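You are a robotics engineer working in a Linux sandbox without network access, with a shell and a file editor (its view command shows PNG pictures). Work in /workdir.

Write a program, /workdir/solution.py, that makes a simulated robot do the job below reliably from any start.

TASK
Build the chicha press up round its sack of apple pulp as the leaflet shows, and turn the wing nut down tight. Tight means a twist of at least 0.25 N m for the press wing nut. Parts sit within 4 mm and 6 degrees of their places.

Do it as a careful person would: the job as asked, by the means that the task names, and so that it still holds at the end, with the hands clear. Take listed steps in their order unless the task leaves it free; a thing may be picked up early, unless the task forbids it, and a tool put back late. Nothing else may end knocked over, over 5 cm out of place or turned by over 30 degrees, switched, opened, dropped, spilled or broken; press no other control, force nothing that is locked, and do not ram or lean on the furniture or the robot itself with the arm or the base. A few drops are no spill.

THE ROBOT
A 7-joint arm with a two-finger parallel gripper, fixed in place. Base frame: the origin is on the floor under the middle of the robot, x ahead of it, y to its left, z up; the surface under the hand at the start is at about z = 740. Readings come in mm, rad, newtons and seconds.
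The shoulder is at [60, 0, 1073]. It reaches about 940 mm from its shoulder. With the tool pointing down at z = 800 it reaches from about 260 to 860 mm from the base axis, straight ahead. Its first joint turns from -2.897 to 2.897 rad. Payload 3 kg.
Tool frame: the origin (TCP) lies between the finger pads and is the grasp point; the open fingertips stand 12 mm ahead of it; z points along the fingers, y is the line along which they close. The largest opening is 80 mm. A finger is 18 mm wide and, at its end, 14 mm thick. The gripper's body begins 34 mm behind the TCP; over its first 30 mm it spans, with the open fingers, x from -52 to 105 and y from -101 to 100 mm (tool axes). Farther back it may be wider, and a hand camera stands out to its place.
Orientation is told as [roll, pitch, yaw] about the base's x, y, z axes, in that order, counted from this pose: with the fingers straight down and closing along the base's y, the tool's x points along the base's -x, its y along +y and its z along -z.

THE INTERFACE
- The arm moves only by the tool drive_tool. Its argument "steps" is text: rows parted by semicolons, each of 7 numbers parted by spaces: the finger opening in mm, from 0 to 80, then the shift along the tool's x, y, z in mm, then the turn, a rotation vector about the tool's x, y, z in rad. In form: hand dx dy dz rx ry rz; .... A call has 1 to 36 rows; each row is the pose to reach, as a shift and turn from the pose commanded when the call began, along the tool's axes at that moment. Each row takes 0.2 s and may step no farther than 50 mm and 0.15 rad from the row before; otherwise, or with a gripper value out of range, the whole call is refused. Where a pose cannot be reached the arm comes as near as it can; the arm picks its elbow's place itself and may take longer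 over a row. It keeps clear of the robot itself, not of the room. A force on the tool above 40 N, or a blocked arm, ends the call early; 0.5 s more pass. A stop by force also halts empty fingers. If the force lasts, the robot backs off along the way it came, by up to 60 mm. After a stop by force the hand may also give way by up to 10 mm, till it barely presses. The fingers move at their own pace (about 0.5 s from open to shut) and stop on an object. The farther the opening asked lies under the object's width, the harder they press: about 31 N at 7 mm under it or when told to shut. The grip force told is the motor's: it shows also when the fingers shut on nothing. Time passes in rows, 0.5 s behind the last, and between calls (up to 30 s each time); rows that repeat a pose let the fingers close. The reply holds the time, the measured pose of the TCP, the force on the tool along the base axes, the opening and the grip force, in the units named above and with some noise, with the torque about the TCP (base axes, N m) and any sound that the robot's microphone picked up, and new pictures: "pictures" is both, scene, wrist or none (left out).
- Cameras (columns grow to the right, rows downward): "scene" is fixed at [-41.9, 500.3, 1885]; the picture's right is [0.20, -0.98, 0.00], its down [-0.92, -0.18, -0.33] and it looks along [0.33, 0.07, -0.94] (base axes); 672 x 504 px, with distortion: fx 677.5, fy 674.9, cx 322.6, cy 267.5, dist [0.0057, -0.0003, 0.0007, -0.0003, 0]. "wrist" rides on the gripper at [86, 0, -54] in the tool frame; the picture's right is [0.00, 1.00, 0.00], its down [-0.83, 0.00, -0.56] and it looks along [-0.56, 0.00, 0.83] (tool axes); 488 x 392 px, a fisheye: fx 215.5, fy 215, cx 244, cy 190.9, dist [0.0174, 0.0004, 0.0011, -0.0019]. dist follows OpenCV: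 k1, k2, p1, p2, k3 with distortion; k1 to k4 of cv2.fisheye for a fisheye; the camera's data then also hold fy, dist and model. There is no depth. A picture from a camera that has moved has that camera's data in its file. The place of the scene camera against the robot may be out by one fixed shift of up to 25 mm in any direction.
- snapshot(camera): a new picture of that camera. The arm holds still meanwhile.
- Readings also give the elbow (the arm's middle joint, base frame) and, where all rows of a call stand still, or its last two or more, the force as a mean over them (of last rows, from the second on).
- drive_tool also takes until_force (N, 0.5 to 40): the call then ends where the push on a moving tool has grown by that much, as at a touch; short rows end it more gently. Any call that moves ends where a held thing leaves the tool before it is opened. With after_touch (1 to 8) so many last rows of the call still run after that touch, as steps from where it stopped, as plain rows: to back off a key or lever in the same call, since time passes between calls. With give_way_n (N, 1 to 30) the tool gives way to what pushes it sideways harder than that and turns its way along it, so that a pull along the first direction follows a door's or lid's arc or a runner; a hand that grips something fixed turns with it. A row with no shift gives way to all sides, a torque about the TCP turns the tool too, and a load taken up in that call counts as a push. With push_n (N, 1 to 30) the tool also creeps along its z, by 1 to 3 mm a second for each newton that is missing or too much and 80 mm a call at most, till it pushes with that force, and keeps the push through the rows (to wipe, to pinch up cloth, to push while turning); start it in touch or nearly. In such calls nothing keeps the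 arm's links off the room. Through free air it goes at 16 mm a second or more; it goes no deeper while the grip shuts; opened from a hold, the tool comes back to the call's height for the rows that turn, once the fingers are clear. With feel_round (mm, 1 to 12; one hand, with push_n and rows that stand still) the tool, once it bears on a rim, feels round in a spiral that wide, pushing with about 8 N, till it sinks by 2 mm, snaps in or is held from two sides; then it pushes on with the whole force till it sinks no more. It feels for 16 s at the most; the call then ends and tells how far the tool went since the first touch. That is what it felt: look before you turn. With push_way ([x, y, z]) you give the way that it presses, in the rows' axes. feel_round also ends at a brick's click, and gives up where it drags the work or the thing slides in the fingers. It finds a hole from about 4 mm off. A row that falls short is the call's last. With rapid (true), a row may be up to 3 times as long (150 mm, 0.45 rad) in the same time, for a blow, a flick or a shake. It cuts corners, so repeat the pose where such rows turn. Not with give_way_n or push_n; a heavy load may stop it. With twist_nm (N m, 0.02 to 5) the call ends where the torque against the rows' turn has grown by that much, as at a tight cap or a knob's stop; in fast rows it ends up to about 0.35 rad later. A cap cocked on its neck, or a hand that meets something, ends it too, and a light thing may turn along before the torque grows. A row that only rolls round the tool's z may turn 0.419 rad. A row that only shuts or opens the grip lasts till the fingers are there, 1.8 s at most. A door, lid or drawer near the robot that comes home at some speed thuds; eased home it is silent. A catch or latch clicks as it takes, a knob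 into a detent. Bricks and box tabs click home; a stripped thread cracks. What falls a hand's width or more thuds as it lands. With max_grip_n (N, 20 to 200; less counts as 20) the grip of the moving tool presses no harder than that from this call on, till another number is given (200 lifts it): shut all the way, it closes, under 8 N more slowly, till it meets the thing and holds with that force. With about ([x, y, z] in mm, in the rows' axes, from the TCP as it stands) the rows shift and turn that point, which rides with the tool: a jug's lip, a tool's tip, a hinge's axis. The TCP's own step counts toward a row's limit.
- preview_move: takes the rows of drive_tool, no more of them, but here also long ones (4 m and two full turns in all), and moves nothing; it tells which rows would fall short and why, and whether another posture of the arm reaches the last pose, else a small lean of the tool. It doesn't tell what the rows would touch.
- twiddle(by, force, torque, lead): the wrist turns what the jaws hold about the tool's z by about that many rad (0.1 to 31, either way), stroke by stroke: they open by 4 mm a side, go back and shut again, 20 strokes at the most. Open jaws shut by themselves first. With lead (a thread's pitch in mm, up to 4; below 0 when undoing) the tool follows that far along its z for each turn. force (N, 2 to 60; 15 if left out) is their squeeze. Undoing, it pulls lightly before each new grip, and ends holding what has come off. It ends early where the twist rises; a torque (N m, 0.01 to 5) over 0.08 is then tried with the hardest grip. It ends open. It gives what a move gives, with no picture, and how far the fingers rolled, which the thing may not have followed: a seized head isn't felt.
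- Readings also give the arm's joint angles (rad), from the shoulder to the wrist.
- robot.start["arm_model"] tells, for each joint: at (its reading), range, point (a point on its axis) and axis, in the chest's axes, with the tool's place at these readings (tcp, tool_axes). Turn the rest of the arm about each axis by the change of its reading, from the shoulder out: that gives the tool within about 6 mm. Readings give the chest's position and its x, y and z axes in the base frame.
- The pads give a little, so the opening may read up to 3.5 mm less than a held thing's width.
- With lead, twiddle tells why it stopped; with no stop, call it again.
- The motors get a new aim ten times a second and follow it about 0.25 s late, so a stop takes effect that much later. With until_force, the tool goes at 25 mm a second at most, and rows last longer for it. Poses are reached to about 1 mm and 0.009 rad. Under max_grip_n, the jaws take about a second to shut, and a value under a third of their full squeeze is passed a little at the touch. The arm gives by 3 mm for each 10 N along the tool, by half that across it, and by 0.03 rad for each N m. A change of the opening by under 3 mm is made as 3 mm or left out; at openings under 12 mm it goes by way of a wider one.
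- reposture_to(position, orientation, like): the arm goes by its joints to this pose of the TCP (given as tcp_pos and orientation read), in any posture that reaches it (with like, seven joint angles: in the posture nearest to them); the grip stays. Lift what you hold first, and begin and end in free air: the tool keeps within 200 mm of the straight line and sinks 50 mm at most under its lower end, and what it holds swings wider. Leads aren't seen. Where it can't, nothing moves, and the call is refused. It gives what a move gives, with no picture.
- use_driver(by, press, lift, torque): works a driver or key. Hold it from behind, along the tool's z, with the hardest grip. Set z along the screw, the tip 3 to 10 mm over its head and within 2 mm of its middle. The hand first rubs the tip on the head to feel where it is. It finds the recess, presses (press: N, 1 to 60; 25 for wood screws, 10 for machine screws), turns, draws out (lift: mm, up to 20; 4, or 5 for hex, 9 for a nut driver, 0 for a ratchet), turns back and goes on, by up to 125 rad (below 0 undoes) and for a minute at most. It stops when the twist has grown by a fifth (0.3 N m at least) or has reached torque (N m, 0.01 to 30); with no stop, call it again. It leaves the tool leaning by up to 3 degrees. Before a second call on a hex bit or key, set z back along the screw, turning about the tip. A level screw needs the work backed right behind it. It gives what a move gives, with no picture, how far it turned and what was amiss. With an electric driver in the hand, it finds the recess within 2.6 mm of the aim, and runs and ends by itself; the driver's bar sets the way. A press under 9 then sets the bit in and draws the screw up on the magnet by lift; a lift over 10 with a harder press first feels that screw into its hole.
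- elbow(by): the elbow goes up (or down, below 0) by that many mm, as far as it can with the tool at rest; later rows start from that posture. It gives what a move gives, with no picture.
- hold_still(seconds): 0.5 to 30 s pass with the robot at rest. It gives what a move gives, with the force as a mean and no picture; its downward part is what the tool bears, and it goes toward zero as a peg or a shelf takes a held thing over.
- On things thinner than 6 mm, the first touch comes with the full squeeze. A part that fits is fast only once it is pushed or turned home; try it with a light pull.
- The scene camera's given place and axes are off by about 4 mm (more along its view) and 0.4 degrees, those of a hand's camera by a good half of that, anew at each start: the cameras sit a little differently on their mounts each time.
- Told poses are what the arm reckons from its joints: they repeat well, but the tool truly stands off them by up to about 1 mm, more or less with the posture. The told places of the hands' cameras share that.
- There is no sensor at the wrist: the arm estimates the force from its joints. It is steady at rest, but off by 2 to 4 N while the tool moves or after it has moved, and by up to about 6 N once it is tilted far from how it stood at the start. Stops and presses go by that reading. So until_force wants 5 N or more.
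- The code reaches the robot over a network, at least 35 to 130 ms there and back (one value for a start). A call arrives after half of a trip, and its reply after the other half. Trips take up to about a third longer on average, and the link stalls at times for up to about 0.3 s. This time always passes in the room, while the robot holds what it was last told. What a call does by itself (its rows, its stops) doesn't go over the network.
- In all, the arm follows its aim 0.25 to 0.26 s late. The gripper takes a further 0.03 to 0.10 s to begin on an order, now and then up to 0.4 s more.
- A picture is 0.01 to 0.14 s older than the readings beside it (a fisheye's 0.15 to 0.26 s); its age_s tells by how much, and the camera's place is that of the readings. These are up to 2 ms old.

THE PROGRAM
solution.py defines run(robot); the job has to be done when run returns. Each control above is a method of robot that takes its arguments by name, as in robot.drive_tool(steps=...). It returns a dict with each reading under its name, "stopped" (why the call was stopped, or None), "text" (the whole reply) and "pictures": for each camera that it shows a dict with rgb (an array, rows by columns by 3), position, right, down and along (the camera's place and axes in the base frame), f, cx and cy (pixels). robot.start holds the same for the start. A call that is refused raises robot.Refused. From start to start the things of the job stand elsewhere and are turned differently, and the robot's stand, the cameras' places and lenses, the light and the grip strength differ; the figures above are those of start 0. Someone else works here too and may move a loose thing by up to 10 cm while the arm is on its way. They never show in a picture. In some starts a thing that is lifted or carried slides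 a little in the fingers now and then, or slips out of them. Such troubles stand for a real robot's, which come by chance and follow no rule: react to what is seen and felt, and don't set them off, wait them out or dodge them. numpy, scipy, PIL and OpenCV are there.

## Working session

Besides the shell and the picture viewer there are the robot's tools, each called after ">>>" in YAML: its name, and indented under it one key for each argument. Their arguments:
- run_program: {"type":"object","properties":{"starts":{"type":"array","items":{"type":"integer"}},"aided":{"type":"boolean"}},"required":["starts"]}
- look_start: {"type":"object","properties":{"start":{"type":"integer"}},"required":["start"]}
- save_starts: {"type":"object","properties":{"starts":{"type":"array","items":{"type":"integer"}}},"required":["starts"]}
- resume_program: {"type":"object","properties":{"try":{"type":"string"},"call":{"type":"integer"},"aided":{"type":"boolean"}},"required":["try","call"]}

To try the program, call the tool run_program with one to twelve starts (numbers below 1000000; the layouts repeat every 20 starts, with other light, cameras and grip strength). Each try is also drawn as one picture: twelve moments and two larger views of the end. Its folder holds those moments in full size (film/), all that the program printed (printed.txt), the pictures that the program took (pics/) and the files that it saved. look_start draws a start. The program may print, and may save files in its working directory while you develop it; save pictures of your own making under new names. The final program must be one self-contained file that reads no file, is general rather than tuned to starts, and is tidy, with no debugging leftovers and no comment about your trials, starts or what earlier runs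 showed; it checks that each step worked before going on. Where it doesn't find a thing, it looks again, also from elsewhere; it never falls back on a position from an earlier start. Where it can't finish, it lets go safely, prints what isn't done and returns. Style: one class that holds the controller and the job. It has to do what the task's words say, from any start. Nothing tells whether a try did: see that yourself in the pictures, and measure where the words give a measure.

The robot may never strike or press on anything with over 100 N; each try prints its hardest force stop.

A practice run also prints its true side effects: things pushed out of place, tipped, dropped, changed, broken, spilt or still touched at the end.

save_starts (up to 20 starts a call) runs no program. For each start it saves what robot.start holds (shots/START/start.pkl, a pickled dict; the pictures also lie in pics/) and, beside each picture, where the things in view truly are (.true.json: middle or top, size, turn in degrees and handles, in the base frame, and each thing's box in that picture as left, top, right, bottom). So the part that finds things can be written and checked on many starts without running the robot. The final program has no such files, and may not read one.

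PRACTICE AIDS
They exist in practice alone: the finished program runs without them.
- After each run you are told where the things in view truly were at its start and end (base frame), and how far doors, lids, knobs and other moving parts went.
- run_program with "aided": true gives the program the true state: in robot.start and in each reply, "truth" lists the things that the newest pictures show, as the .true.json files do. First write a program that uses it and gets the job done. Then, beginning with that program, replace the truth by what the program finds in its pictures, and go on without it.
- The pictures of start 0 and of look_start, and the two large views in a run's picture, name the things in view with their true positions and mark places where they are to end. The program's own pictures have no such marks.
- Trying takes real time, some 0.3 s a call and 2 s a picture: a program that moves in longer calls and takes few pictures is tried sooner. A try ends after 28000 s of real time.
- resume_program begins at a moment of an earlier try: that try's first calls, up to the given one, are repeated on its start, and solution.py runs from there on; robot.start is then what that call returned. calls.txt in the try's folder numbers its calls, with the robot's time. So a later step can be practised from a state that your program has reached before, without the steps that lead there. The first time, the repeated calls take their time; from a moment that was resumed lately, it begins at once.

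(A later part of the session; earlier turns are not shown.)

```bash
cd /workdir && cat src/45_survey.py src/50_job.py
```

```text
    # ------------------------------------------------------------------ looking round

    def vantage(self, point, spin, height=LOOKOUT):
        """A tool pose with a point in the camera's view, at this height above the table or as near it as there is room."""
        facing, cloud = turn((heading(point - self.shoulder) + spin) * Z), self.cloud()
        for level in TABLE + np.r_[np.arange(height, LOOKOUT, 25), LOOKOUT]:
            ahead = self.lens[1][0] - 0.45 * (level - self.lens[1][2] - point[2])
            pose = facing @ DOWN, np.r_[point[:2], level] + ahead * facing[:, 0]
            pose = self.within_reach(self.to_polar(pose, -spin), 300, 670)
            if min(self.room(pose, 80, cloud)) > 20:
                break
        return pose

    def visit(self, poses):
        views = []
        for pose in poses:
            self.travel(pose, 80)
            views.append(self.look())
        return views

    def circle(self, point, count, height=LOOKOUT):
        """Views of a point from all sides."""
        spins = np.linspace(-1.7, 3.2, count)
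        return self.visit([self.vantage(point, spin, height) for spin in (spins if self.joints[6] > -0.8 else spins[::-1])])

    def locate_press(self):
        """Finds the press, calibrates the hand camera on it, and gives the views that this took."""
        pictures = self.robot.start['pictures']
        views = [self.make_view(pictures['wrist'], self.tool), self.make_view(pictures['scene'])]
        self.balance_white(views[:1], self.tool[1])
        cells = self.grid(self.shoulder, 900, 10) + TABLE * Z
        hints = sorted((self.spot_press([view], cells) for view in views), key=lambda hint: -hint[0])
        ring = [np.r_[self.shoulder[:2], TABLE] + turn(azimuth * Z) @ X * 500 for azimuth in (0, 0.7, 1.4, -0.7, -1.4)]
        for point in [point for score, point in hints if score > 0] + ring:
            views = self.visit([self.vantage(point, 0)])
            self.balance_white(views, point)
            score, point = self.spot_press(views, self.grid(point, 400, 8) + TABLE * Z)
            if score > 0.25:
                views += self.circle(point + 80 * Z, 6)
                self.balance_white(views, point)
                self.press = self.find_press(views, point)
                if self.press:
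                    self.things.append(self.press)
                    self.calibrate([self.press], views, (6, 5, 4, 3, 3, 2, 2, 1.5))
                    return views
        raise Trouble('the press was not found')

    def scan_table(self, views=(), twist=0.5):
        """Goes over the table on both sides of the press and takes stock of what lies there."""
        axes, centre = self.press.pose
        spots = [(-120, 230), (-120, 430), (130, 430), (150, 230), (190, 0), (150, -230), (130, -430), (-120, -430), (-120, -230)]
        views = [*views, *self.visit([self.vantage(centre + axes @ (x, y, 30), twist * (-1) ** k)
                                      for k, (x, y) in enumerate(spots)])]
        self.review(views)
        self.search_all(views, centre, 600)
        for thing in [t for t in self.loose_parts() if t.score < 0.6 or not self.lies_flat(t)]:
            if thing.doubtful and self.knows(thing):
                self.inspect(self.middle(thing))
        for point in self.unexplained(views):
            if any(self.missing(kind) for kind in self.grasps):
                self.inspect(point)
        self.seen_on_table += [self.middle(t)[:2] for t in self.things if t.kind != 'leaflet']

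    def inspect(self, point, radius=130):
        """Takes a close look at a place, and settles what lies there."""
        views = self.circle(point, 4, 150)
        for thing in self.loose_parts():
            if np.linalg.norm((self.middle(thing) - point)[:2]) < radius / 2:
                self.refit(thing, views)
                thing.score, thing.doubtful = self.rating(thing, views), False
                if thing.score < 0.5:
                    self.forget(thing)
        self.review(views)
        known = len(self.things)
        self.search_all(views, point, radius)
        for thing in self.things[known:]:
            thing.doubtful = False

    def unexplained(self, views):
        """The middles of the largest patches that have the colour of a missing part."""
        self.shade(views)
        colours = {self.shapes[kind].colour for kind in self.grasps if self.missing(kind)} - {NEUTRAL}
        points = np.vstack([np.zeros((0, 3))] + [self.loose_colour(views, colour, self.press.pose[1], 600, (8, 20, 40), 8)
                                                 for colour in colours])
        points = points[self.in_work_area(points)]
        patches = []
        while len(points) and len(patches) < 4:
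            members = max(cKDTree(points).query_ball_point(points, 45), key=len)
            if len(members) < 8:
                break
            patches.append(points[members].mean(0))
            points = points[np.linalg.norm(points - patches[-1], axis=1) > 90]
        return patches

    def in_work_area(self, points, margin=0):
        return (abs((points - self.press.pose[1]) @ self.press.pose[0])[..., :2] + margin < WORK_AREA).all(-1)

    def review(self, views):
        """Forgets the loose parts that these views show to be gone; gives where they were."""
        gone = []
        for thing in self.loose_parts():
            near = [v for v in self.nearest_views(views, self.middle(thing), 4)
                    if np.linalg.norm(v.position - self.middle(thing)) < 450]
            if near and self.is_gone(thing, near):
                gone.append(self.middle(thing))
                self.forget(thing)
        return gone

    def is_gone(self, thing, views):
        if self.match(thing, views).amount < 0.15 * len(thing.shape.edges) or self.rating(thing, views) > 0.25:
            return False
        trial = self.thing(thing.kind, thing.pose)
        self.things, things = [t for t in self.things if t is not thing], self.things
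        self.fit(trial, views, FLAT / 4, (3, 2))
        gone, self.things = self.rating(trial, views) < 0.25, things
        return gone

    def knows(self, thing):
        return any(t is thing for t in self.things)

    def forget(self, thing):
        self.things = [t for t in self.things if t is not thing]

    def loose_parts(self, kind=None):
        return [t for t in self.things if t.kind in ([kind] if kind else self.grasps)
                and not t.placed and not (self.held and t is self.held.part)]

    def lies_flat(self, thing):
        heights = thing.shape.cloud @ thing.pose[0][2] + thing.pose[1][2]
        return abs(thing.pose[0][2]).max() > 0.9999 and abs(heights.min() - TABLE) < 0.5

    # ------------------------------------------------------------------ handling parts

    def track(self, part, views):
        """Refits a part that is about to be taken."""
        before = part.pose
        self.fit(part, views, FLAT if self.lies_flat(part) else FREE / 2, (5, 3, 2, 1.5))
        if self.rating(part, views[-1:]) < 0.3 or np.linalg.norm(part.pose[1] - before[1]) > 6:
            self.forget(part)
            raise Trouble(f'the {part.kind} is not where it was')

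    def pick(self, plan):
        part, grip, views = plan.part, plan.grasp.pose, []
        part.pose = plan.start.part
        self.travel(self.above(plan.start.tool, 80), plan.start.opening)
        for rise in (28, 0):
            views.append(self.look())
            self.track(part, views)
            goal = self.above(compose(part.pose, grip), rise)
            touched = self.drive([goal, goal], 5, until_force=7)
            if touched and (rise or np.linalg.norm(self.tool[1] - goal[1]) > 2.5):
                raise Trouble(f'the fingers met something on their way to the {part.kind}')
        if not touched:
            self.settle(goal)
        self.set_opening(0)
        if not -5 < self.opening - plan.grasp.width < 2:
            self.set_opening(plan.start.opening)
            raise Trouble(f'the fingers did not close on the {part.kind}')
        self.held = Record(part=part, pose=inverse(grip), width=plan.grasp.width)
        self.carry([self.above(goal, 28), self.above(goal, 80)], 14)
        self.check_hold()

    def carry(self, poses, pace, **limits):
        if self.drive(poses, pace, **limits):
            raise Trouble(f'the {self.held.part.kind} did not get through ({self.reply["stopped"]})')

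    def still_holds(self):
        return self.opening > self.held.width - 6

    def check_hold(self):
        """Finds how the held part sits in the fingers."""
        if not self.still_holds():
            raise Trouble(f'the {self.held.part.kind} slipped out of the fingers')
        part, view = self.held.part, self.look()
        before, tries = part.pose, []
        for reaches in ((4, 3, 2, 1.5), (14, 10, 7, 5, 3, 2, 1.5)):
            part.pose = before
            self.fit(part, [view], IN_HAND, reaches, self.tool)
            tries.append((self.match(part, [view]).edges - 0.03 * len(tries), part.pose))
        part.pose = max(tries, key=lambda entry: entry[0])[1]
        self.held.pose = compose(inverse(self.tool), part.pose)
        return view

    def tool_for(self, place, end, offset, rise, aside=0):
        """The tool's pose that has the held part so far out from its place, and so far above it."""
        return compose(shifted(end.part, offset * place.outward + rise * Z + aside), inverse(self.held.pose))

    def insert(self, place, end):
        """Brings the held part down into a place, feeling round for the way in where it sticks."""
        part = self.held.part
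        self.travel(self.tool_for(place, end, *place.way[0]))
        self.check_hold()
        if len(place.way) > 1:
            self.carry([self.tool_for(place, end, *step) for step in place.way + place.way[-1:]], 5, until_force=8)
            self.check_hold()
        offset, start = place.way[-1]
        for aside in [0, *(turn(k * 2.4 * Z) @ place.outward * (1.2 + 0.25 * k) for k in range(8))]:
            self.settle(self.tool_for(place, end, offset, start, aside))
            self.drive([self.tool_for(place, end, offset, end.drop or -4, aside)] * 2, 2.5, until_force=7)
            rise = part.pose[1][2] - end.part[1][2]
            if rise < place.leeway:
                return
            start = rise + 3
            self.carry([shifted(self.tool, 3 * Z)], 5)
            self.check_hold()
        raise Trouble(f'the {part.kind} sticks {rise:.0f} mm above its place')

    def put(self, place):
        """Puts the held part in a place; tells whether its hold allowed that."""
        end = self.stance_with_held(place)
        if end is None:
            return False
        part = self.held.part
        self.insert(place, end)
        self.held, part.pose = None, end.part
        self.set_opening(end.opening)
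        self.drive([self.above(self.tool, 28), self.above(self.tool, 50)], 14)
        return True

    def set_aside(self, place):
        """Sets the held part down in the open."""
        if not any(self.put(parking) for parking in self.parkings(self.held.part, place)):
            raise Trouble(f'there is no way to set the {self.held.part.kind} down')

    def check_seat(self, part):
        """Makes sure that a part sits where it was put."""
        pose, middle = part.pose, self.middle(part)
        for closer in (False, True):
            views = self.circle(middle, 4, 255) if closer else [self.look()]
            part.pose = pose
            self.fit(part, views, FREE / 2, (5, 3, 2, 1.5))
            seen = self.match(part, views).edges > 0.3
            if (seen and np.linalg.norm(self.middle(part) - middle) < 3.5
                    and np.linalg.norm(turn_vector(part.pose[0] @ pose[0].T)) < 0.08):
                part.pose, part.placed = pose, True
                return
        if not seen:
            self.forget(part)
        raise Trouble(f'the {part.kind} does not sit in its place')

    def shove(self, part):
        """Pushes a part that the fingers can't get round out into the open."""
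        stroke = self.plan_shove(part)
        if stroke is None:
            raise Trouble(f'the {part.kind} can be neither taken nor pushed free')
        start, end = stroke
        self.travel(self.above(start, 80), 0)
        self.track(part, [self.look()])
        if self.drive([self.above(start, 28), start], 5, until_force=7):
            raise Trouble(f'the fingers met something beside the {part.kind}')
        self.drive([end], 5, until_force=10)
        self.forget(part)
        self.drive([shifted(self.tool, 6 * unit(start[1] - end[1]))], 5)
        self.back_off()
        self.inspect(self.middle(part) + 0.8 * (end[1] - start[1]), 150)

    def back_off(self):
        self.drive([self.above(self.tool, 28), self.above(self.tool, np.clip(TABLE + LOOKOUT - self.tool[1][2], 28, 110))], 14)

    def recover(self, place):
        """After a mishap, gets the hand free and empty, and takes stock again."""
        point = np.r_[self.tool[1][:2], TABLE + 30]
        if self.held and not self.still_holds():
            self.forget(self.held.part)
            self.held = None
        self.back_off()
        if self.held:
            self.set_aside(place)
        self.inspect(point, 220)

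    # ------------------------------------------------------------------ the job

    def candidates(self, place):
        """The parts to move next: those in the way on the press, else those of the place's kind."""
        def rank(part):
            return abs(part.pose[0][2, 2]) < 0.95, self.from_press(self.middle(part))
        if self.missing(place.kind):
            self.scan_table(twist=self.random.uniform(-1.5, 1.5))
        parts = sorted(self.loose_parts(place.kind), key=rank)
        strays = [part for part in self.loose_parts() if (self.from_press(self.points_on(part)) < 78).any()]
        return strays or [part for part in parts if not self.lying_on(part)] or [
            other for part in parts for other in self.lying_on(part)]

    def attempt(self, place, limit):
        """Brings a part to a place, or at least to where it is easier to take; tells whether the place is filled."""
        parts = self.candidates(place)
        if not parts:
            raise Trouble(f'no {place.kind} is to be found')
        plans = itertools.chain((self.plan(part, place, limit) for part in parts if part.kind == place.kind),
                                (self.plan(part, parking, 2 * AWKWARD) for part in parts for parking in self.parkings(part, place)))
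        plan = next(filter(None, plans), None)
        if plan is None:
            self.shove(parts[0])
            return False
        self.pick(plan)
        if not self.put(plan.place):
            self.set_aside(place)
            return False
        if plan.place is place:
            self.check_seat(plan.part)
        return plan.part.placed

    def fill(self, place):
        """Gets a part into a place, whatever comes in between."""
        upset = False
        for count in range(12):
            try:
                if upset:
                    self.recover(place)
                upset = False
                self.rest_arm()
                if self.attempt(place, AWKWARD + 3 * count):
                    return
            except Trouble as trouble:
                print(f'Trying again: {trouble}.')
                upset = True
        raise Trouble(f'a {place.kind} could not be put in its place')

    def rest_arm(self):
        """Brings the elbow back up, high above the table, where it has drifted aside."""
        joints = self.posture(*self.tool).joints
        if abs((self.reply['elbow'] - self.shoulder) @ turn(joints[0] * Z) @ Y) < 60:
            return
        self.travel(self.vantage(self.tool[1], np.clip(self.to_polar(self.tool, self.joints[6])[5], -1.5, 3)))
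        with contextlib.suppress(self.robot.Refused):
            self.note(self.robot.reposture_to(position=self.reply['tcp_pos'], orientation=self.reply['orientation'],
                                              like=self.posture(*self.tool).joints.tolist()))

    def build(self):
        self.scan_table(self.locate_press())
        for place in self.places():
            self.fill(place)
```

```bash
cd /workdir && cat dev_log.py dev_nut.py off.py t10.py
```

```text
import pickle as _pk, time as _time, traceback as _tb, os as _os
np.set_printoptions(precision=1, suppress=True, linewidth=200)
_LOG = open('log.txt', 'w')
_N = [0]
def L(*a): print(*a, file=_LOG, flush=True)
def _deg(R): return np.degrees(turn_vector(R))
def _wrap(name, before=None, after=None):
    f = getattr(PressBuilder, name)
    def g(self, *a, **k):
        st = before(self, *a, **k) if before else None
        try: r = f(self, *a, **k)
        except Trouble as e:
            L('  !!', name, e, '| call', _N[0]); raise
        if after: after(self, st, r, *a, **k)
        return r
    setattr(PressBuilder, name, g)
class _Count:
    def __init__(s, r): s.r = r; s.start = r.start; s.Refused = r.Refused; s.truth = {}
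    def __getattr__(s, n):
        def f(**k):
            _N[0] += 1
            x = getattr(s.r, n)(**k)
            if x.get('truth') is not None: s.truth = x['truth']
            t = x.get('text', '')
            snd = [l for l in t.split('\n') if 'sound' in l.lower() or 'heard' in l.lower()]
            if x.get('stopped') or snd: L('     call', _N[0], n, str(x.get('stopped'))[:70], snd, 'F', x.get('contact_force'))
            return x
        return f
def _true(self, part):
    T = getattr(self.robot, 'truth', None)
    if not T: return ''
    T = T.get('things', []) if isinstance(T, dict) else T
    m = self.middle(part); c = [t for t in T if np.linalg.norm(np.array(t['centre']) - m) < 25]
    return ' true ' + str([(t['name'][-5:], np.array(t['centre']) - m, t['yaw'], t['tilt']) for t in c])
def _dump(self, name):
    _pk.dump(dict(things=[(t.kind, t.pose, t.placed, t.score) for t in self.things], mount=self.mount, white=self.white, lens=self.lens,
                  shoulder=self.shoulder, roll_range=self.roll_range, seen=self.seen_on_table, call=_N[0]), open(name, 'wb'))
def _stock(self): return ' '.join('%s:%d' % (k, self.missing(k)) for k in STOCK if self.missing(k)) + ' | low ' + str([(t.kind, round(float(t.score), 2), self.middle(t).round()) for t in self.loose_parts() if t.score < .6 or not self.lies_flat(t)])
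_wrap('locate_press', None, lambda s, st, r: L('press', s.press.pose[1], round(np.degrees(heading(s.press.pose[0][:, 0])), 1), 'mount', s.mount[:3], 'call', _N[0]))
_wrap('scan_table', None, lambda s, st, r, *a, **k: L('scanned, missing', _stock(s), 'call', _N[0], 'cpu %.0f' % _time.process_time()))
_wrap('inspect', lambda s, p, *a, **k: L(' inspect', p, 'before: missing', _stock(s)), lambda s, st, r, *a, **k: L('   -> missing', _stock(s), 'call', _N[0]))
def _tilt(p): return round(np.degrees(np.arccos(min(1, -p[0][2, 2]))))
_wrap('pick', lambda s, p: (_dump(s, 'state_%04d.pkl' % _N[0]), L('PICK', p.part.kind, s.middle(p.part), 'park' if p.place.parking else '', 'cost %.1f w%d open %d tilt %d/%d drop %.0f' % (p.cost, p.grasp.width, p.start.opening, _tilt(p.start.tool), _tilt(p.end.tool), p.end.drop), 'call', _N[0], 't', s.reply['time'], 'cpu %.0f' % _time.process_time())),
      lambda s, st, r, p: L('   held at', s.opening, 'joints', s.joints))
_wrap('track', lambda s, p, v: p.pose, lambda s, st, r, p, v: L('   track', p.pose[1] - st[1], _deg(p.pose[0] @ st[0].T), 'rate %.2f' % s.rating(p, v[-1:]), _true(s, p)))
_wrap('check_hold', lambda s: s.held.pose, lambda s, st, r: L('   hold', compose(s.held.pose, inverse(st))[1], _deg(s.held.pose[0] @ st[0].T), 'rate %.2f' % s.rating(s.held.part, [r]), 'call', _N[0], _true(s, s.held.part)))
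_wrap('set_opening', lambda s, w: L('   open', w, 'at', s.tool[1], 'F', s.reply['contact_force'], 'call', _N[0]) if w else None)
_wrap('put', lambda s, p: s.held.part, lambda s, st, r, p: L('   put', r, 'call', _N[0], _true(s, st)))
_wrap('check_seat', lambda s, p: _N[0], lambda s, st, r, p: L('   seated, calls', _N[0] - st, _true(s, p)))
_wrap('shove', lambda s, p: (_dump(s, 'state_%04d.pkl' % _N[0]), L('SHOVE', p.kind, s.middle(p), 'call', _N[0])))
_wrap('recover', lambda s, p: L('RECOVER held', bool(s.held), s.opening, 'at', s.tool[1], 'call', _N[0]))
_wrap('set_aside', lambda s, p: L('  set aside', 'call', _N[0]))
_wrap('travel', None, lambda s, st, r, g, *a: L('   (posture)', s.joints - s.posture(*s.tool).joints, _N[0]) if abs(s.joints - s.posture(*s.tool).joints).max() > 0.6 else None)
_wrap('rest_arm', lambda s: _N[0], lambda s, st, r: L('   rested', s.joints, _N[0] - st) if _N[0] > st else None)
_fit0 = PressBuilder.check_seat
def _seat(self, part):
    pose, mid = part.pose, self.middle(part); fit = self.fit
    def spy(t, v, *a, **k):
        fit(t, v, *a, **k); L('   seat fit', self.middle(t) - mid, _deg(t.pose[0] @ pose[0].T), 'edges %.2f' % self.match(t, v).edges)
    self.fit = spy
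    try: return _fit0(self, part)
    finally: del self.fit
PressBuilder.check_seat = _seat

_wrap('settle', lambda s, p, *a: (_N[0], s.tool[1] - p[1]), lambda s, st, r, p, *a: L('   settle', _N[0] - st[0], st[1], s.tool[1] - p[1], _deg(s.tool[0] @ p[0].T)))
def _resume(robot, path):
    d = _pk.load(open(path, 'rb'))
    b = object.__new__(PressBuilder); b.robot = robot; b.shapes, b.grasps = shapes(), grasps(); b.held = None; b.random = np.random.default_rng(0)
    b.mount, b.white, b.lens, b.shoulder, b.roll_range, b.seen_on_table = d['mount'], d['white'], d['lens'], d['shoulder'], d['roll_range'], d['seen']
    b.things = []
    for k, p, pl, sc in d['things']:
        t = b.thing(k, p); t.placed, t.score, t.doubtful = pl, sc, False; b.things.append(t)
        if k == 'press': b.press = t
    _N[0] = d['call']
    b.asked = 80.0; b.note(robot.hold_still(seconds=0.5)); b.asked = min(b.opening, 80.0)
    return b

def _nut(self, place):
    plan = self.plan(self.loose_parts('nut')[0], place, AWKWARD)
    self.pick(plan)
    nut = plan.part
    axis = self.press.pose[1]
    spindle = axis + 219.5 * Z
    place.way = [(0, 19)]; place.leeway = 4
    az = heading(spindle - self.shoulder)
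    axes = turn((az + 2.4) * Z) @ DOWN @ self.held.pose[0]
    end = Record(part=(turn(heading(axes[:, 0]) * Z), spindle), drop=0)
    self.insert(place, end)
    def show(tag):
        r = self.reply
        L('  nut', tag, 'call', _N[0], 'tool', self.tool[1], 'spin %.3f' % heading(-self.tool[0][:, 0]), 'F', r['contact_force'], 'T', r['wrist_torque'], 'w', self.opening, str(r['stopped'])[:90], [l for l in r['text'].split('\n') if 'sound' in l])
    show('touch')
    def spun(pose, angle, sink=0.0):
        return [compose((turn(-share * angle * Z), axis - share * sink * Z), shifted(pose, -axis)) for share in np.arange(1, 9) / 8]
    self.drive(spun(self.tool, np.pi), push_n=6, twist_nm=0.4); show('turn')
    z = self.tool[1][2]
    self.drive([shifted(self.tool, 5 * Z)] * 2, 2); show('pull')
    self.held = None
    for n in range(24):
        self.set_opening(50); show('open')
        if n % 3 == 0:
            self.drive([shifted(self.tool, 40 * Z)]); v = self.look()
            nut.pose = turn(heading(self.tool[0][:, 0]) * Z), np.r_[axis[:2], z - 14.5]
            self.fit(nut, [v], np.array([0, 0, 4, 0, 0, .2]), (5, 3, 2, 1.5)); L('   seen', nut.pose[1][2] - TABLE, heading(nut.pose[0][:, 0]), self.match(nut, [v]).edges)
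        up = self.tool[0], np.r_[axis[:2], z + 24]
        grip = turn((az + 2.4) * Z) @ DOWN, np.r_[axis[:2], z]
        self.drive([up, *spun(up, -np.pi)])
        self.drive([grip] * 2, 6, until_force=7); show('down')
        self.set_opening(0); show('shut')
        z0 = self.tool[1][2]
        st = self.drive(spun(self.tool, np.pi, 1.2), twist_nm=0.3); show('turned %.1f' % (self.tool[1][2] - z0))
        z += self.tool[1][2] - z0
        if st:
            L(self.reply['text'][:900]); break
    for k in range(30):
        self.note(self.robot.hold_still(seconds=0.5)); show('still')
        if abs(self.reply['wrist_torque'][2]) > 2.2 or self.joints[6] > 1.9: break
        self.send([np.r_[0, 0, 0, 0, 0, 0.03]])
    self.set_opening(50); show('open'); self.note(self.robot.hold_still(seconds=0.5)); show('still'); self.back_off(); self.look()

def run(robot):
    try:
        b = _resume(_Count(robot), '/workdir/runs/017_start17/state_0334.pkl')
        _nut(b, b.places()[-1])
    except Exception:
        L(_tb.format_exc())
import subprocess,importlib,sys
subprocess.run(['bash','/workdir/build.sh','/workdir/sol_off.py'],cwd='/workdir')
import sol_off as S
from sol_off import *
import cam,pickle,glob,time
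from cam import save
np.set_printoptions(precision=2,suppress=True,linewidth=170)
SH=S.shapes()
def blank():
    b=object.__new__(S.PressBuilder); b.shapes=SH; b.held=None; b.lens=(np.array([[0,1,0],[-.827,0,-.5623],[-.5623,0,.827]]).T,np.array([85.8,0,-53.9])); b.opening=80.; b.mount=np.zeros(6); b.white=np.array([-.04,-.05]); b.things=[]; b.views=[]; b.random=np.random.default_rng(0); return b
def tool_of(c):
    A=cam.axes(c); M=np.array([[0,1,0],[-.827,0,-.5623],[-.5623,0,.827]]); R=A.T@M
    return R,np.array(c['position'])-R@[85.8,0,-53.9]
def views_of(b,d): return [b.make_view(c,tool_of(c)) for c in (cam.loadpic(f) for f in sorted(glob.glob(f'/workdir/runs/{d}/pics/*wrist.png')))]
def draw(b,v,things,box=None,k=2,blind=False,r=1):
    x,y,w,h=box or (0,0,v.rgb.shape[1],v.rgb.shape[0]); x=max(0,min(x,v.rgb.shape[1]-w)); y=max(0,min(y,v.rgb.shape[0]-h))
    im=v.rgb.copy()
    if blind: im[v.blind>0]//=2
    im=cv2.resize(im[y:y+h,x:x+w],None,fx=k,fy=k,interpolation=cv2.INTER_CUBIC); im=np.clip((im/255.)**.7*280,0,255).astype(np.uint8)
    for t in things:
        for u,w_ in b.visible_edges(v,t)[1]: cv2.circle(im,(int(((u-x+.5)*k-.5)*8),int(((w_-y+.5)*k-.5)*8)),int(8*r),(0,255,255),-1,cv2.LINE_AA,3)
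    return im
def zoom(b,v,t,w=130,h=100,k=4):
    u=b.project(v,t.shape.cloud.mean(0)@t.pose[0].T+t.pose[1]).astype(int); return draw(b,v,[t],(u[0]-w//2,u[1]-h//2,w,h),k)
def sheet(ims,n,name='a.png'):
    ims=list(ims)+[ims[0]*0]*(-len(ims)%n); save(name,np.vstack([np.hstack(ims[k:k+n]) for k in range(0,len(ims),n)]))
KIND={'oak stave':'stave','press block':'block','half plate':'plate','iron hoop':'hoop','thrust washer':'washer','press wing nut':'nut'}
def true_things(b,T):
    out=[]
    for t in T:
        k=KIND.get(t['name'])
        if not k or t['tilt']: continue
        R=turn(np.radians(t['yaw'])*Z); c=np.array(t['centre'],float); z=t['foot_top_z'][0]
        c[2]=z+{'stave':57.5,'block':22.5}.get(k,0)
        if k=='plate': c-=R@Y*28
        out.append(b.thing(k,(R,c)))
    return out
def survey_dir(i):
    return '005_start17' if i==17 else sorted(d.split('/')[-1] for d in glob.glob(f'/workdir/runs/01[01]_start{i}'))[-1]
def survey(i):
    b=blank(); s=cam.start(i); b.shoulder=np.array([60,0,1073.]); b.roll_range=[-3.648,2.077]; b.views=views_of(b,survey_dir(i)); b.balance_white(b.views[1:4],b.views[2].tool[1]); 
    for v in b.views: b.update_view(v)
    return b
GR=S.grasps()
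def scene(i):
    """true upright parts + detected rest"""
    b=blank(); b.grasps=GR; b.shoulder=np.array([60,0,1073.]); b.roll_range=[-3.648,2.077]
    _,T=pickle.load(open(f'/workdir/v/s{i}.pkl','rb')); tr=cam.truth(i); b.things=true_things(b,tr)
    for k,p in T:
        x=b.thing(k,p)
        if k in('press','rack','leaflet','nut') or k=='stave' and abs(p[0][2,2])<.95: b.things.append(x)
        if k=='press': b.press=x
    b.seen_on_table=[b.middle(t)[:2] for t in b.things if t.kind!='leaflet']
    return b
def load(d,state=None):
    f=sorted(glob.glob(f'/workdir/runs/{d}/state_*.pkl')); f=f[0] if state is None else (f[state] if isinstance(state,int) else f'/workdir/runs/{d}/state_{state}.pkl')
    st=pickle.load(open(f,'rb')); b=blank(); b.grasps=GR
    b.mount,b.white,b.lens,b.shoulder,b.roll_range,b.seen_on_table=st['mount'],st['white'],st['lens'],st['shoulder'],st['roll_range'],st['seen']
    for k,p,pl,sc in st['things']:
        t=b.thing(k,p); t.placed,t.score,t.doubtful=pl,sc,False; b.things.append(t)
        if k=='press': b.press=t
    return b
def pics(d): return sorted(glob.glob(f'/workdir/runs/{d}/pics/*wrist.png'))
def view(b,f,opening=80.):
    c=cam.loadpic(f); b.opening=opening; return b.make_view(c,compose(camera_pose(c),inverse(b.lens)))
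def top(b,size=260,k=.75,label=''):
    P=b.press.pose; n=int(2*size*k); im=np.full((n,n,3),235,np.uint8)
    col=dict(press=(200,60,60),rack=(200,200,150),stave=(210,140,20),block=(120,50,20),plate=(230,190,60),hoop=(50,50,50),washer=(90,120,200),nut=(255,0,120),leaflet=(180,180,180))
    f=lambda p:(int(n/2+p[1]*k),int(n/2+p[0]*k))
    pts=[(p[2],f(p),col[t.kind]) for t in b.things for p in ((t.shape.cloud@t.pose[0].T+t.pose[1])-P[1])@P[0]]
    for z,q,c in sorted(pts): cv2.circle(im,q,2,tuple(int(x*(1-z/400)) for x in c),-1)
    s=(b.shoulder-P[1])@P[0]; cv2.line(im,f(unit(s*[1,1,0])*200),f(unit(s*[1,1,0])*260),(0,160,0),2); cv2.putText(im,label,(5,20),0,.6,(0,0,0),2); cv2.rectangle(im,(0,0),(n-1,n-1),(0,0,0))
    return im
def pic_of(d,call):
    """picture file taken by this call (a snapshot)"""
    n=[int(l.split()[0]) for l in open(f'/workdir/runs/{d}/calls.txt') if l.split()[-1]=='snapshot']
    f=pics(d); f=f[len(f)-len(n):] if len(f)>=len(n) else f
    return f[n.index(call)-len(n)]
from off import *
tl=lambda p: np.degrees(np.arccos(min(1,-p[0][2,2])))
for i in map(int,sys.argv[1:]):
    b=scene(i); t=time.time(); out=[]; b.scan_table=lambda **k:None
    for pl in b.places():
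      for n in range(6):
        parts=b.candidates(pl)
        if not parts: out.append(pl.kind+':none'); break
        plans=itertools.chain((b.plan(x,pl,AWKWARD+3*n) for x in parts if x.kind==pl.kind),(b.plan(x,q,2*AWKWARD) for x in parts for q in b.parkings(x,pl)))
        p=next(filter(None,plans),None)
        if p is None:
            x=parts[0]; t1=time.time(); s=b.plan_shove(x)
            if s is None: out.append(x.kind+' STUCK'); x.pose=pl.poses[0]; x.placed=True; break
            d=s[1][1]-s[0][1]; out.append('%s SHOVE(%s tilt %d %.0fs)'%(x.kind,(d@b.press.pose[0])[:2].round(),tl(s[0][0:1]),time.time()-t1)); x.pose=shifted(x.pose,d-8*unit(d)); continue
        x=p.part; x.pose=p.end.part
        if p.place is pl:
            x.placed=True; out.append('%s%.0f(t%d)'%(pl.kind[0],p.cost,tl(p.end.tool)) if p.cost>7 or n else '.'); break
        out.append('%s PARK(%.0f t%d,%d z%.0f)'%(x.kind,p.cost,tl(p.start.tool),tl(p.end.tool),abs(x.pose[0][2,2])))
    print(i,'%.0fs'%(time.time()-t),' '.join(out),flush=True)
```

```bash
cd /workdir && ls runs && cat runs/018_start17/log.txt | cut -c1-230 | head -150
```

```text
002_start17
004_start17
005_start17
006_start13
006_start17
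007_start17
008_start17
009_start17
010_start0
010_start1
010_start2
010_start3
010_start4
010_start5
010_start6
010_start7
010_start8
010_start9
011_start10
011_start11
011_start12
011_start13
011_start14
011_start15
011_start16
011_start18
011_start19
011_start4
011_start8
011_start9
012_start1
012_start17
013_start17
014_start17
015_start17
016_start17
017_start1
017_start17
017_start2
017_start3
018_start17
019_start17
PICK nut [ 515.  -210.3  754. ]  cost 0.0 w36 open 49 tilt 0/0 drop 0 call 335 t 697.8 cpu 2
   track [-0.   2.8  0. ] [-0.  -0.  -0.3] rate 0.67  true []
   track [-0.1  0.1  0. ] [0.  0.  0.3] rate 0.70  true []
   settle 1 [-0.4  0.5  0.4] [ 0.  -0.2  0.3] [-0.2 -0.1 -0. ]
   hold [ 0.7  0.2 -1.1] [-0.3 -0.8 -0.2] rate 0.75 call 344  true []
   held at 35.9 joints [-0.1  0.3 -0.3  2.4  0.2  0.5 -2.2]
   hold [ 0.1  0.  -0.1] [ 0.1 -0.2  0.1] rate 0.56 call 346  true []
   settle 1 [ 1.6  0.7 -0.8] [ 0.4 -0.2 -0.7] [-0.1 -0.2  0.2]
     call 348 drive_tool stopped in row 7: the force on the tool changed by as much as was aske [] F [0.6, -0.5, -2.9]
   hold [ 0.1 -0.1  0. ] [0.2 0.3 0. ] rate 0.69 call 350  true []
   settle 2 [0.8 0.1 0.1] [-0.7  0.3 -0.4] [0.2 0.2 0.2]
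     call 353 drive_tool stopped in row 6: the force on the tool changed by as much as was aske [] F [0.5, -0.7, -1.4]
  nut touch call 353 tool [578.1 220.8 974.3] spin 2.806 F [0.5, -0.7, -1.4] T [-0.09, 0.23, 0.0] w 35.9 stopped in row 6: the force on the tool changed by as much as was asked; the commanded pos []
  nut turn call 355 tool [581.4 219.7 973.2] spin -0.334 F [-4.8, 0.4, 3.9] T [-0.3, 0.11, 0.13] w 35.9 None []
  nut pull call 356 tool [581.4 219.7 973.3] spin -0.334 F [-3.1, 1.7, -6.9] T [-0.26, -0.01, 0.09] w 35.9 None []
   open 50 at [581.4 219.7 973.3] F [-3.1, 1.7, -6.9] call 356
  nut open call 357 tool [581.4 219.7 973.3] spin -0.334 F [0.1, 0.6, -0.3] T [-0.21, 0.1, 0.01] w 49.9 None []
   seen 218.2802174939984 2.8223163538435383 0.665698326512746
  nut down call 362 tool [580.2 220.3 973.2] spin 2.797 F [0.8, -0.5, 0.7] T [0.01, 0.11, -0.05] w 49.9 None []
  nut shut call 363 tool [580.1 220.2 973.2] spin 2.797 F [1.1, -0.4, 0.5] T [0.0, 0.05, -0.03] w 35.9 None []
  nut turned -1.3 call 365 tool [579.6 220.4 971.9] spin -0.340 F [-5.2, -1.4, 2.0] T [-0.03, -0.03, -0.09] w 35.9 None []
   open 50 at [579.6 220.4 971.9] F [-5.2, -1.4, 2.0] call 365
  nut open call 366 tool [579.6 220.5 971.9] spin -0.340 F [0.3, -0.6, 1.4] T [-0.04, 0.03, -0.1] w 49.9 None []
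  nut down call 369 tool [579.9 219.6 972.3] spin 2.798 F [0.8, 0.3, 0.5] T [-0.15, 0.32, 0.08] w 49.9 None []
  nut shut call 370 tool [580.  220.1 972.4] spin 2.799 F [1.4, 1.3, 1.1] T [-0.14, 0.38, 0.04] w 35.9 None []
  nut turned -1.1 call 372 tool [579.6 220.4 971.3] spin -0.349 F [-2.3, -2.4, 4.1] T [0.0, 0.17, -0.1] w 35.9 None []
   open 50 at [579.6 220.4 971.3] F [-2.3, -2.4, 4.1] call 372
  nut open call 373 tool [579.5 220.3 971.3] spin -0.349 F [1.0, -0.6, 0.4] T [0.0, 0.22, -0.09] w 49.9 None []
  nut down call 376 tool [579.6 220.  970.9] spin 2.799 F [0.3, -0.8, 0.4] T [-0.02, 0.09, -0.15] w 49.9 None []
  nut shut call 377 tool [579.4 220.2 971.2] spin 2.799 F [1.8, -0.9, 1.2] T [-0.09, 0.29, -0.08] w 35.9 None []
  nut turned -1.1 call 379 tool [580.  220.1 970.1] spin -0.344 F [-4.5, -4.4, 2.8] T [-0.06, 0.28, -0.05] w 35.9 None []
   open 50 at [580.  220.1 970.1] F [-4.5, -4.4, 2.8] call 379
  nut open call 380 tool [580.  220.1 970.1] spin -0.345 F [0.9, -0.9, -0.1] T [-0.07, 0.23, -0.02] w 49.9 None []
   seen 217.36895879435144 2.7942620765367856 0.6383541295951333
  nut down call 385 tool [580.1 220.4 969.6] spin 2.794 F [1.2, -1.0, 1.8] T [-0.01, 0.2, 0.02] w 49.9 None []
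  nut shut call 386 tool [580.  220.2 969.7] spin 2.801 F [1.0, -0.8, 1.0] T [-0.02, 0.09, 0.06] w 35.9 None []
  nut turned -1.1 call 388 tool [579.4 220.3 968.6] spin -0.342 F [-1.7, -2.3, 3.9] T [-0.11, 0.33, -0.05] w 35.9 None []
   open 50 at [579.4 220.3 968.6] F [-1.7, -2.3, 3.9] call 388
  nut open call 389 tool [579.4 220.2 968.6] spin -0.341 F [1.5, -0.6, 1.2] T [-0.13, 0.26, -0.04] w 49.9 None []
  nut down call 392 tool [579.6 220.7 968.9] spin 2.796 F [0.7, -0.7, -0.6] T [-0.01, 0.14, -0.05] w 49.9 None []
  nut shut call 393 tool [579.5 220.3 968.9] spin 2.796 F [-0.4, -0.6, 0.4] T [-0.08, 0.02, -0.05] w 35.9 None []
  nut turned -1.1 call 395 tool [580.1 219.8 967.8] spin -0.348 F [-4.2, -2.3, 4.8] T [-0.47, 0.04, -0.07] w 35.9 None []
   open 50 at [580.1 219.8 967.8] F [-4.2, -2.3, 4.8] call 395
  nut open call 396 tool [580.1 219.8 967.8] spin -0.349 F [0.8, 0.4, 1.1] T [-0.25, 0.21, -0.13] w 49.9 None []
  nut down call 399 tool [579.9 220.4 967.8] spin 2.798 F [0.6, -1.0, 1.8] T [-0.04, 0.15, -0.06] w 49.9 None []
  nut shut call 400 tool [579.9 220.3 967.7] spin 2.798 F [1.5, -0.6, 1.4] T [-0.01, 0.14, -0.05] w 35.9 None []
  nut turned -0.8 call 402 tool [579.6 220.1 966.9] spin -0.337 F [-3.1, -2.8, 4.6] T [-0.08, 0.11, -0.09] w 35.9 None []
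   open 50 at [579.6 220.1 966.9] F [-3.1, -2.8, 4.6] call 402
  nut open call 403 tool [579.6 220.1 966.8] spin -0.337 F [0.7, -0.6, 1.4] T [-0.06, 0.11, -0.09] w 49.9 None []
   seen 212.40732021867382 2.826738444581796 0.6443515319228871
  nut down call 408 tool [579.9 220.5 966.6] spin 2.796 F [0.0, -0.7, 2.4] T [-0.03, 0.18, 0.02] w 49.9 None []
  nut shut call 409 tool [579.8 220.3 966.6] spin 2.796 F [0.1, -0.6, 2.4] T [-0.01, 0.13, 0.02] w 35.9 None []
  nut turned -1.0 call 411 tool [579.7 220.  965.6] spin -0.349 F [-3.3, -0.9, 1.9] T [-0.09, 0.2, -0.13] w 35.9 None []
   open 50 at [579.7 220.  965.6] F [-3.3, -0.9, 1.9] call 411
  nut open call 412 tool [579.7 220.  965.6] spin -0.349 F [1.1, -0.5, 0.9] T [-0.11, 0.22, -0.12] w 49.9 None []
  nut down call 415 tool [579.3 220.1 966. ] spin 2.799 F [0.5, -0.8, 0.7] T [-0.02, 0.1, 0.03] w 49.9 None []
  nut shut call 416 tool [579.3 220.5 966.2] spin 2.798 F [-1.1, 1.3, 3.3] T [-0.16, 0.2, -0.15] w 35.9 None []
  nut turned -1.1 call 418 tool [580.1 220.1 965.1] spin -0.342 F [-4.7, 0.2, 4.0] T [-0.1, 0.2, -0.02] w 35.9 None []
   open 50 at [580.1 220.1 965.1] F [-4.7, 0.2, 4.0] call 418
  nut open call 419 tool [580.1 220.  965. ] spin -0.342 F [0.8, -0.4, 0.4] T [-0.09, 0.21, -0.06] w 49.9 None []
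  nut down call 422 tool [579.7 220.3 964.4] spin 2.798 F [1.2, -0.2, 0.9] T [-0.13, 0.24, 0.04] w 49.9 None []
  nut shut call 423 tool [579.7 220.3 964.4] spin 2.796 F [2.1, 0.2, 0.7] T [-0.1, 0.33, 0.0] w 35.9 None []
  nut turned -1.0 call 425 tool [579.7 220.  963.4] spin -0.347 F [-2.4, -2.1, 2.0] T [-0.14, 0.42, 0.02] w 35.9 None []
   open 50 at [579.7 220.  963.4] F [-2.4, -2.1, 2.0] call 425
  nut open call 426 tool [579.6 220.  963.3] spin -0.347 F [-0.2, -0.7, 1.0] T [-0.07, 0.12, -0.01] w 49.9 None []
   seen 208.49902001201485 2.824657006718186 0.6406655042520044
  nut down call 431 tool [579.9 220.9 963. ] spin 2.796 F [0.8, -0.2, 0.1] T [-0.23, 0.15, -0.05] w 49.9 None []
  nut shut call 432 tool [579.7 220.3 962.9] spin 2.798 F [-2.0, -1.5, 0.6] T [-0.47, 0.36, -0.02] w 35.9 None []
  nut turned -0.8 call 434 tool [580.  220.4 962.1] spin -0.346 F [-1.6, -1.3, 0.2] T [-0.38, 0.41, -0.01] w 35.9 None []
   open 50 at [580.  220.4 962.1] F [-1.6, -1.3, 0.2] call 434
  nut open call 435 tool [580.8 220.8 961.4] spin -0.346 F [0.4, 0.3, 0.3] T [-0.26, 0.19, -0.09] w 49.9 None []
  nut down call 438 tool [580.  220.1 962.8] spin 2.803 F [0.7, -0.2, -0.9] T [-0.18, 0.23, -0.15] w 49.9 None []
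  nut shut call 439 tool [580.  220.2 963. ] spin 2.803 F [0.5, 0.0, 0.4] T [-0.56, 0.39, -0.12] w 35.9 None []
  nut turned -1.0 call 441 tool [579.5 220.4 962. ] spin -0.340 F [-5.0, -4.4, 1.3] T [-0.03, 0.01, -0.04] w 35.9 None []
   open 50 at [579.5 220.4 962. ] F [-5.0, -4.4, 1.3] call 441
  nut open call 442 tool [579.5 220.4 962. ] spin -0.339 F [-0.3, -1.1, 1.3] T [0.02, 0.1, -0.09] w 49.9 None []
  nut down call 445 tool [579.9 220.  961.4] spin 2.801 F [0.5, -0.6, 1.2] T [-0.02, 0.14, 0.02] w 49.9 None []
  nut shut call 446 tool [579.9 220.2 961.5] spin 2.801 F [1.4, -0.4, 0.9] T [0.18, 0.03, 0.06] w 35.9 None []
     call 447 drive_tool stopped in row 7: the torque grew by the amount asked; the commanded p [] F [1.3, 0.7, -0.2]
  nut turned -0.1 call 447 tool [579.7 220.2 961.4] spin 2.309 F [1.3, 0.7, -0.2] T [0.22, 0.13, -0.11] w 35.9 stopped in row 7: the torque grew by the amount asked; the commanded pose is now the measu []
time: 978.9
tcp_pos: [579.7, 220.2, 961.4]
orientation: [0.0, 0.005, 2.309]
contact_force: [1.3, 0.7, -0.2]
wrist_torque: [0.22, 0.13, -0.11]
grip_width: 35.9
grip_force: 31.2
joint angles: [0.649, 0.188, -0.251, 2.136, 0.058, 0.824, -1.948]
elbow: [181.9, 67.2, 1367.8]
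joints allow a turn about the tool's z of: [4.538, -1.745]
chest position: [0.1, 0.1, 1072.9]
chest axes: [[1.0, 0.0, 0.0], [0.0, 1.0, 0.0], [0.0, 0.0, 1.0]]
stopped in row 7: the torque grew by the amount asked; the commanded pose is now the measured one
  nut still call 448 tool [579.7 220.2 961.4] spin 2.313 F [0.9, 0.2, -0.2] T [0.08, 0.21, -0.12] w 35.9 None []
  nut still call 450 tool [579.7 220.3 961.4] spin 2.293 F [-0.6, -0.9, 2.0] T [-0.24, 0.34, -0.06] w 35.9 None []
  nut still call 452 tool [579.6 220.3 961.4] spin 2.262 F [-0.8, -1.5, 1.8] T [-0.28, 0.31, -0.11] w 35.7 None []
  nut still call 454 tool [579.5 220.6 961.6] spin 2.236 F [0.9, -0.2, 0.1] T [0.43, -0.01, 0.22] w 35.5 None []
  nut still call 456 tool [579.6 220.5 961.6] spin 2.206 F [-2.1, 0.2, 0.6] T [0.46, -0.22, 0.11] w 35.4 None []
  nut still call 458 tool [579.9 220.1 961.6] spin 2.167 F [1.2, 0.0, 0.9] T [-0.4, 0.38, -0.06] w 35.2 None []
  nut still call 460 tool [579.7 220.5 961.6] spin 2.140 F [-1.0, 0.0, 0.3] T [0.1, 0.06, 0.09] w 34.9 None []
  nut still call 462 tool [579.4 221.  961.6] spin 2.105 F [-2.3, 0.7, 1.4] T [-0.04, 0.16, -0.23] w 34.6 None []
  nut still call 464 tool [579.  221.5 961.5] spin 2.078 F [-2.8, 1.4, 1.0] T [-0.12, -0.07, -0.32] w 34.4 None []
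  nut still call 466 tool [578.9 221.8 961.5] spin 2.045 F [-2.6, 2.1, -1.3] T [0.36, -0.06, -0.27] w 34.0 None []
  nut still call 468 tool [579.2 221.3 961.5] spin 2.014 F [-1.4, 1.7, 0.2] T [0.18, -0.09, -0.24] w 33.6 None []
  nut still call 470 tool [579.5 220.7 961.4] spin 1.981 F [-2.0, 1.3, 0.5] T [-0.25, 0.11, -0.42] w 33.1 None []
  nut still call 472 tool [579.6 220.6 961.4] spin 1.969 F [-1.6, 2.1, -0.4] T [0.21, -0.36, 0.03] w 33.1 None []
  nut still call 474 tool [579.6 220.6 961.4] spin 1.939 F [-1.4, 1.5, 0.6] T [0.1, 0.67, 0.29] w 33.1 None []
  nut still call 476 tool [579.6 220.6 961.4] spin 1.913 F [-2.1, 1.4, 0.2] T [-0.18, -0.1, 0.08] w 33.1 None []
  nut still call 478 tool [579.6 220.6 961.4] spin 1.880 F [-2.3, 1.7, 0.1] T [-0.16, -0.25, 0.29] w 33.1 None []
  nut still call 480 tool [579.7 220.5 961.4] spin 1.852 F [-2.2, 1.4, -0.9] T [-0.04, -0.22, 0.34] w 33.3 None []
  nut still call 482 tool [579.7 220.4 961.4] spin 1.826 F [0.9, -1.5, -0.1] T [-0.15, -0.17, 0.3] w 33.4 None []
  nut still call 484 tool [579.7 220.4 961.5] spin 1.796 F [1.2, -1.8, 0.0] T [-0.06, -0.19, 0.25] w 33.8 None []
  nut still call 486 tool [579.8 220.2 961.6] spin 1.766 F [0.3, -1.6, 0.0] T [-0.22, -0.34, 0.32] w 33.9 None []
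  nut still call 488 tool [579.8 220.  961.6] spin 1.735 F [1.4, -0.6, -0.1] T [-0.23, -0.26, 0.32] w 34.0 None []
  nut still call 490 tool [579.8 220.  961.6] spin 1.705 F [-0.4, -1.6, -1.4] T [-0.16, -0.48, 0.26] w 34.4 None []
  nut still call 492 tool [579.7 220.4 961.6] spin 1.672 F [-0.4, -1.6, 1.2] T [0.09, 0.4, 0.63] w 34.6 None []
  nut still call 494 tool [579.7 220.7 961.6] spin 1.641 F [1.0, -0.1, -0.7] T [-0.18, -0.34, 0.04] w 34.9 None []
  nut still call 496 tool [579.6 220.9 961.6] spin 1.611 F [0.2, 2.0, 0.6] T [0.15, 0.58, 0.45] w 35.1 None []
  nut still call 498 tool [579.7 220.5 961.6] spin 1.580 F [-0.7, 0.4, 0.6] T [0.18, 0.66, 0.36] w 35.2 None []
  nut still call 500 tool [580.1 220.5 961.5] spin 1.548 F [0.0, -0.9, 1.7] T [0.03, 0.42, 0.4] w 35.4 None []
  nut still call 502 tool [580.1 220.7 961.5] spin 1.522 F [-0.3, 0.5, 0.1] T [-0.22, -0.41, 0.11] w 35.5 None []
  nut still call 504 tool [580.1 220.4 961.5] spin 1.489 F [0.8, -0.3, -0.6] T [-0.09, 0.68, 0.49] w 35.7 None []
  nut still call 506 tool [580.1 220.6 961.5] spin 1.459 F [1.1, -0.8, 0.1] T [0.16, 0.57, 0.25] w 35.9 None []
   open 50 at [580.1 220.5 961.5] F [0.9, -1.1, -0.6] call 507
  nut open call 508 tool [580.1 220.5 961.5] spin 1.419 F [0.4, -0.7, -0.6] T [-0.15, 0.21, -0.13] w 49.8 None []
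  nut still call 509 tool [580.1 220.5 961.5] spin 1.419 F [0.3, -0.8, -0.5] T [-0.15, 0.2, -0.13] w 49.8 None []
```

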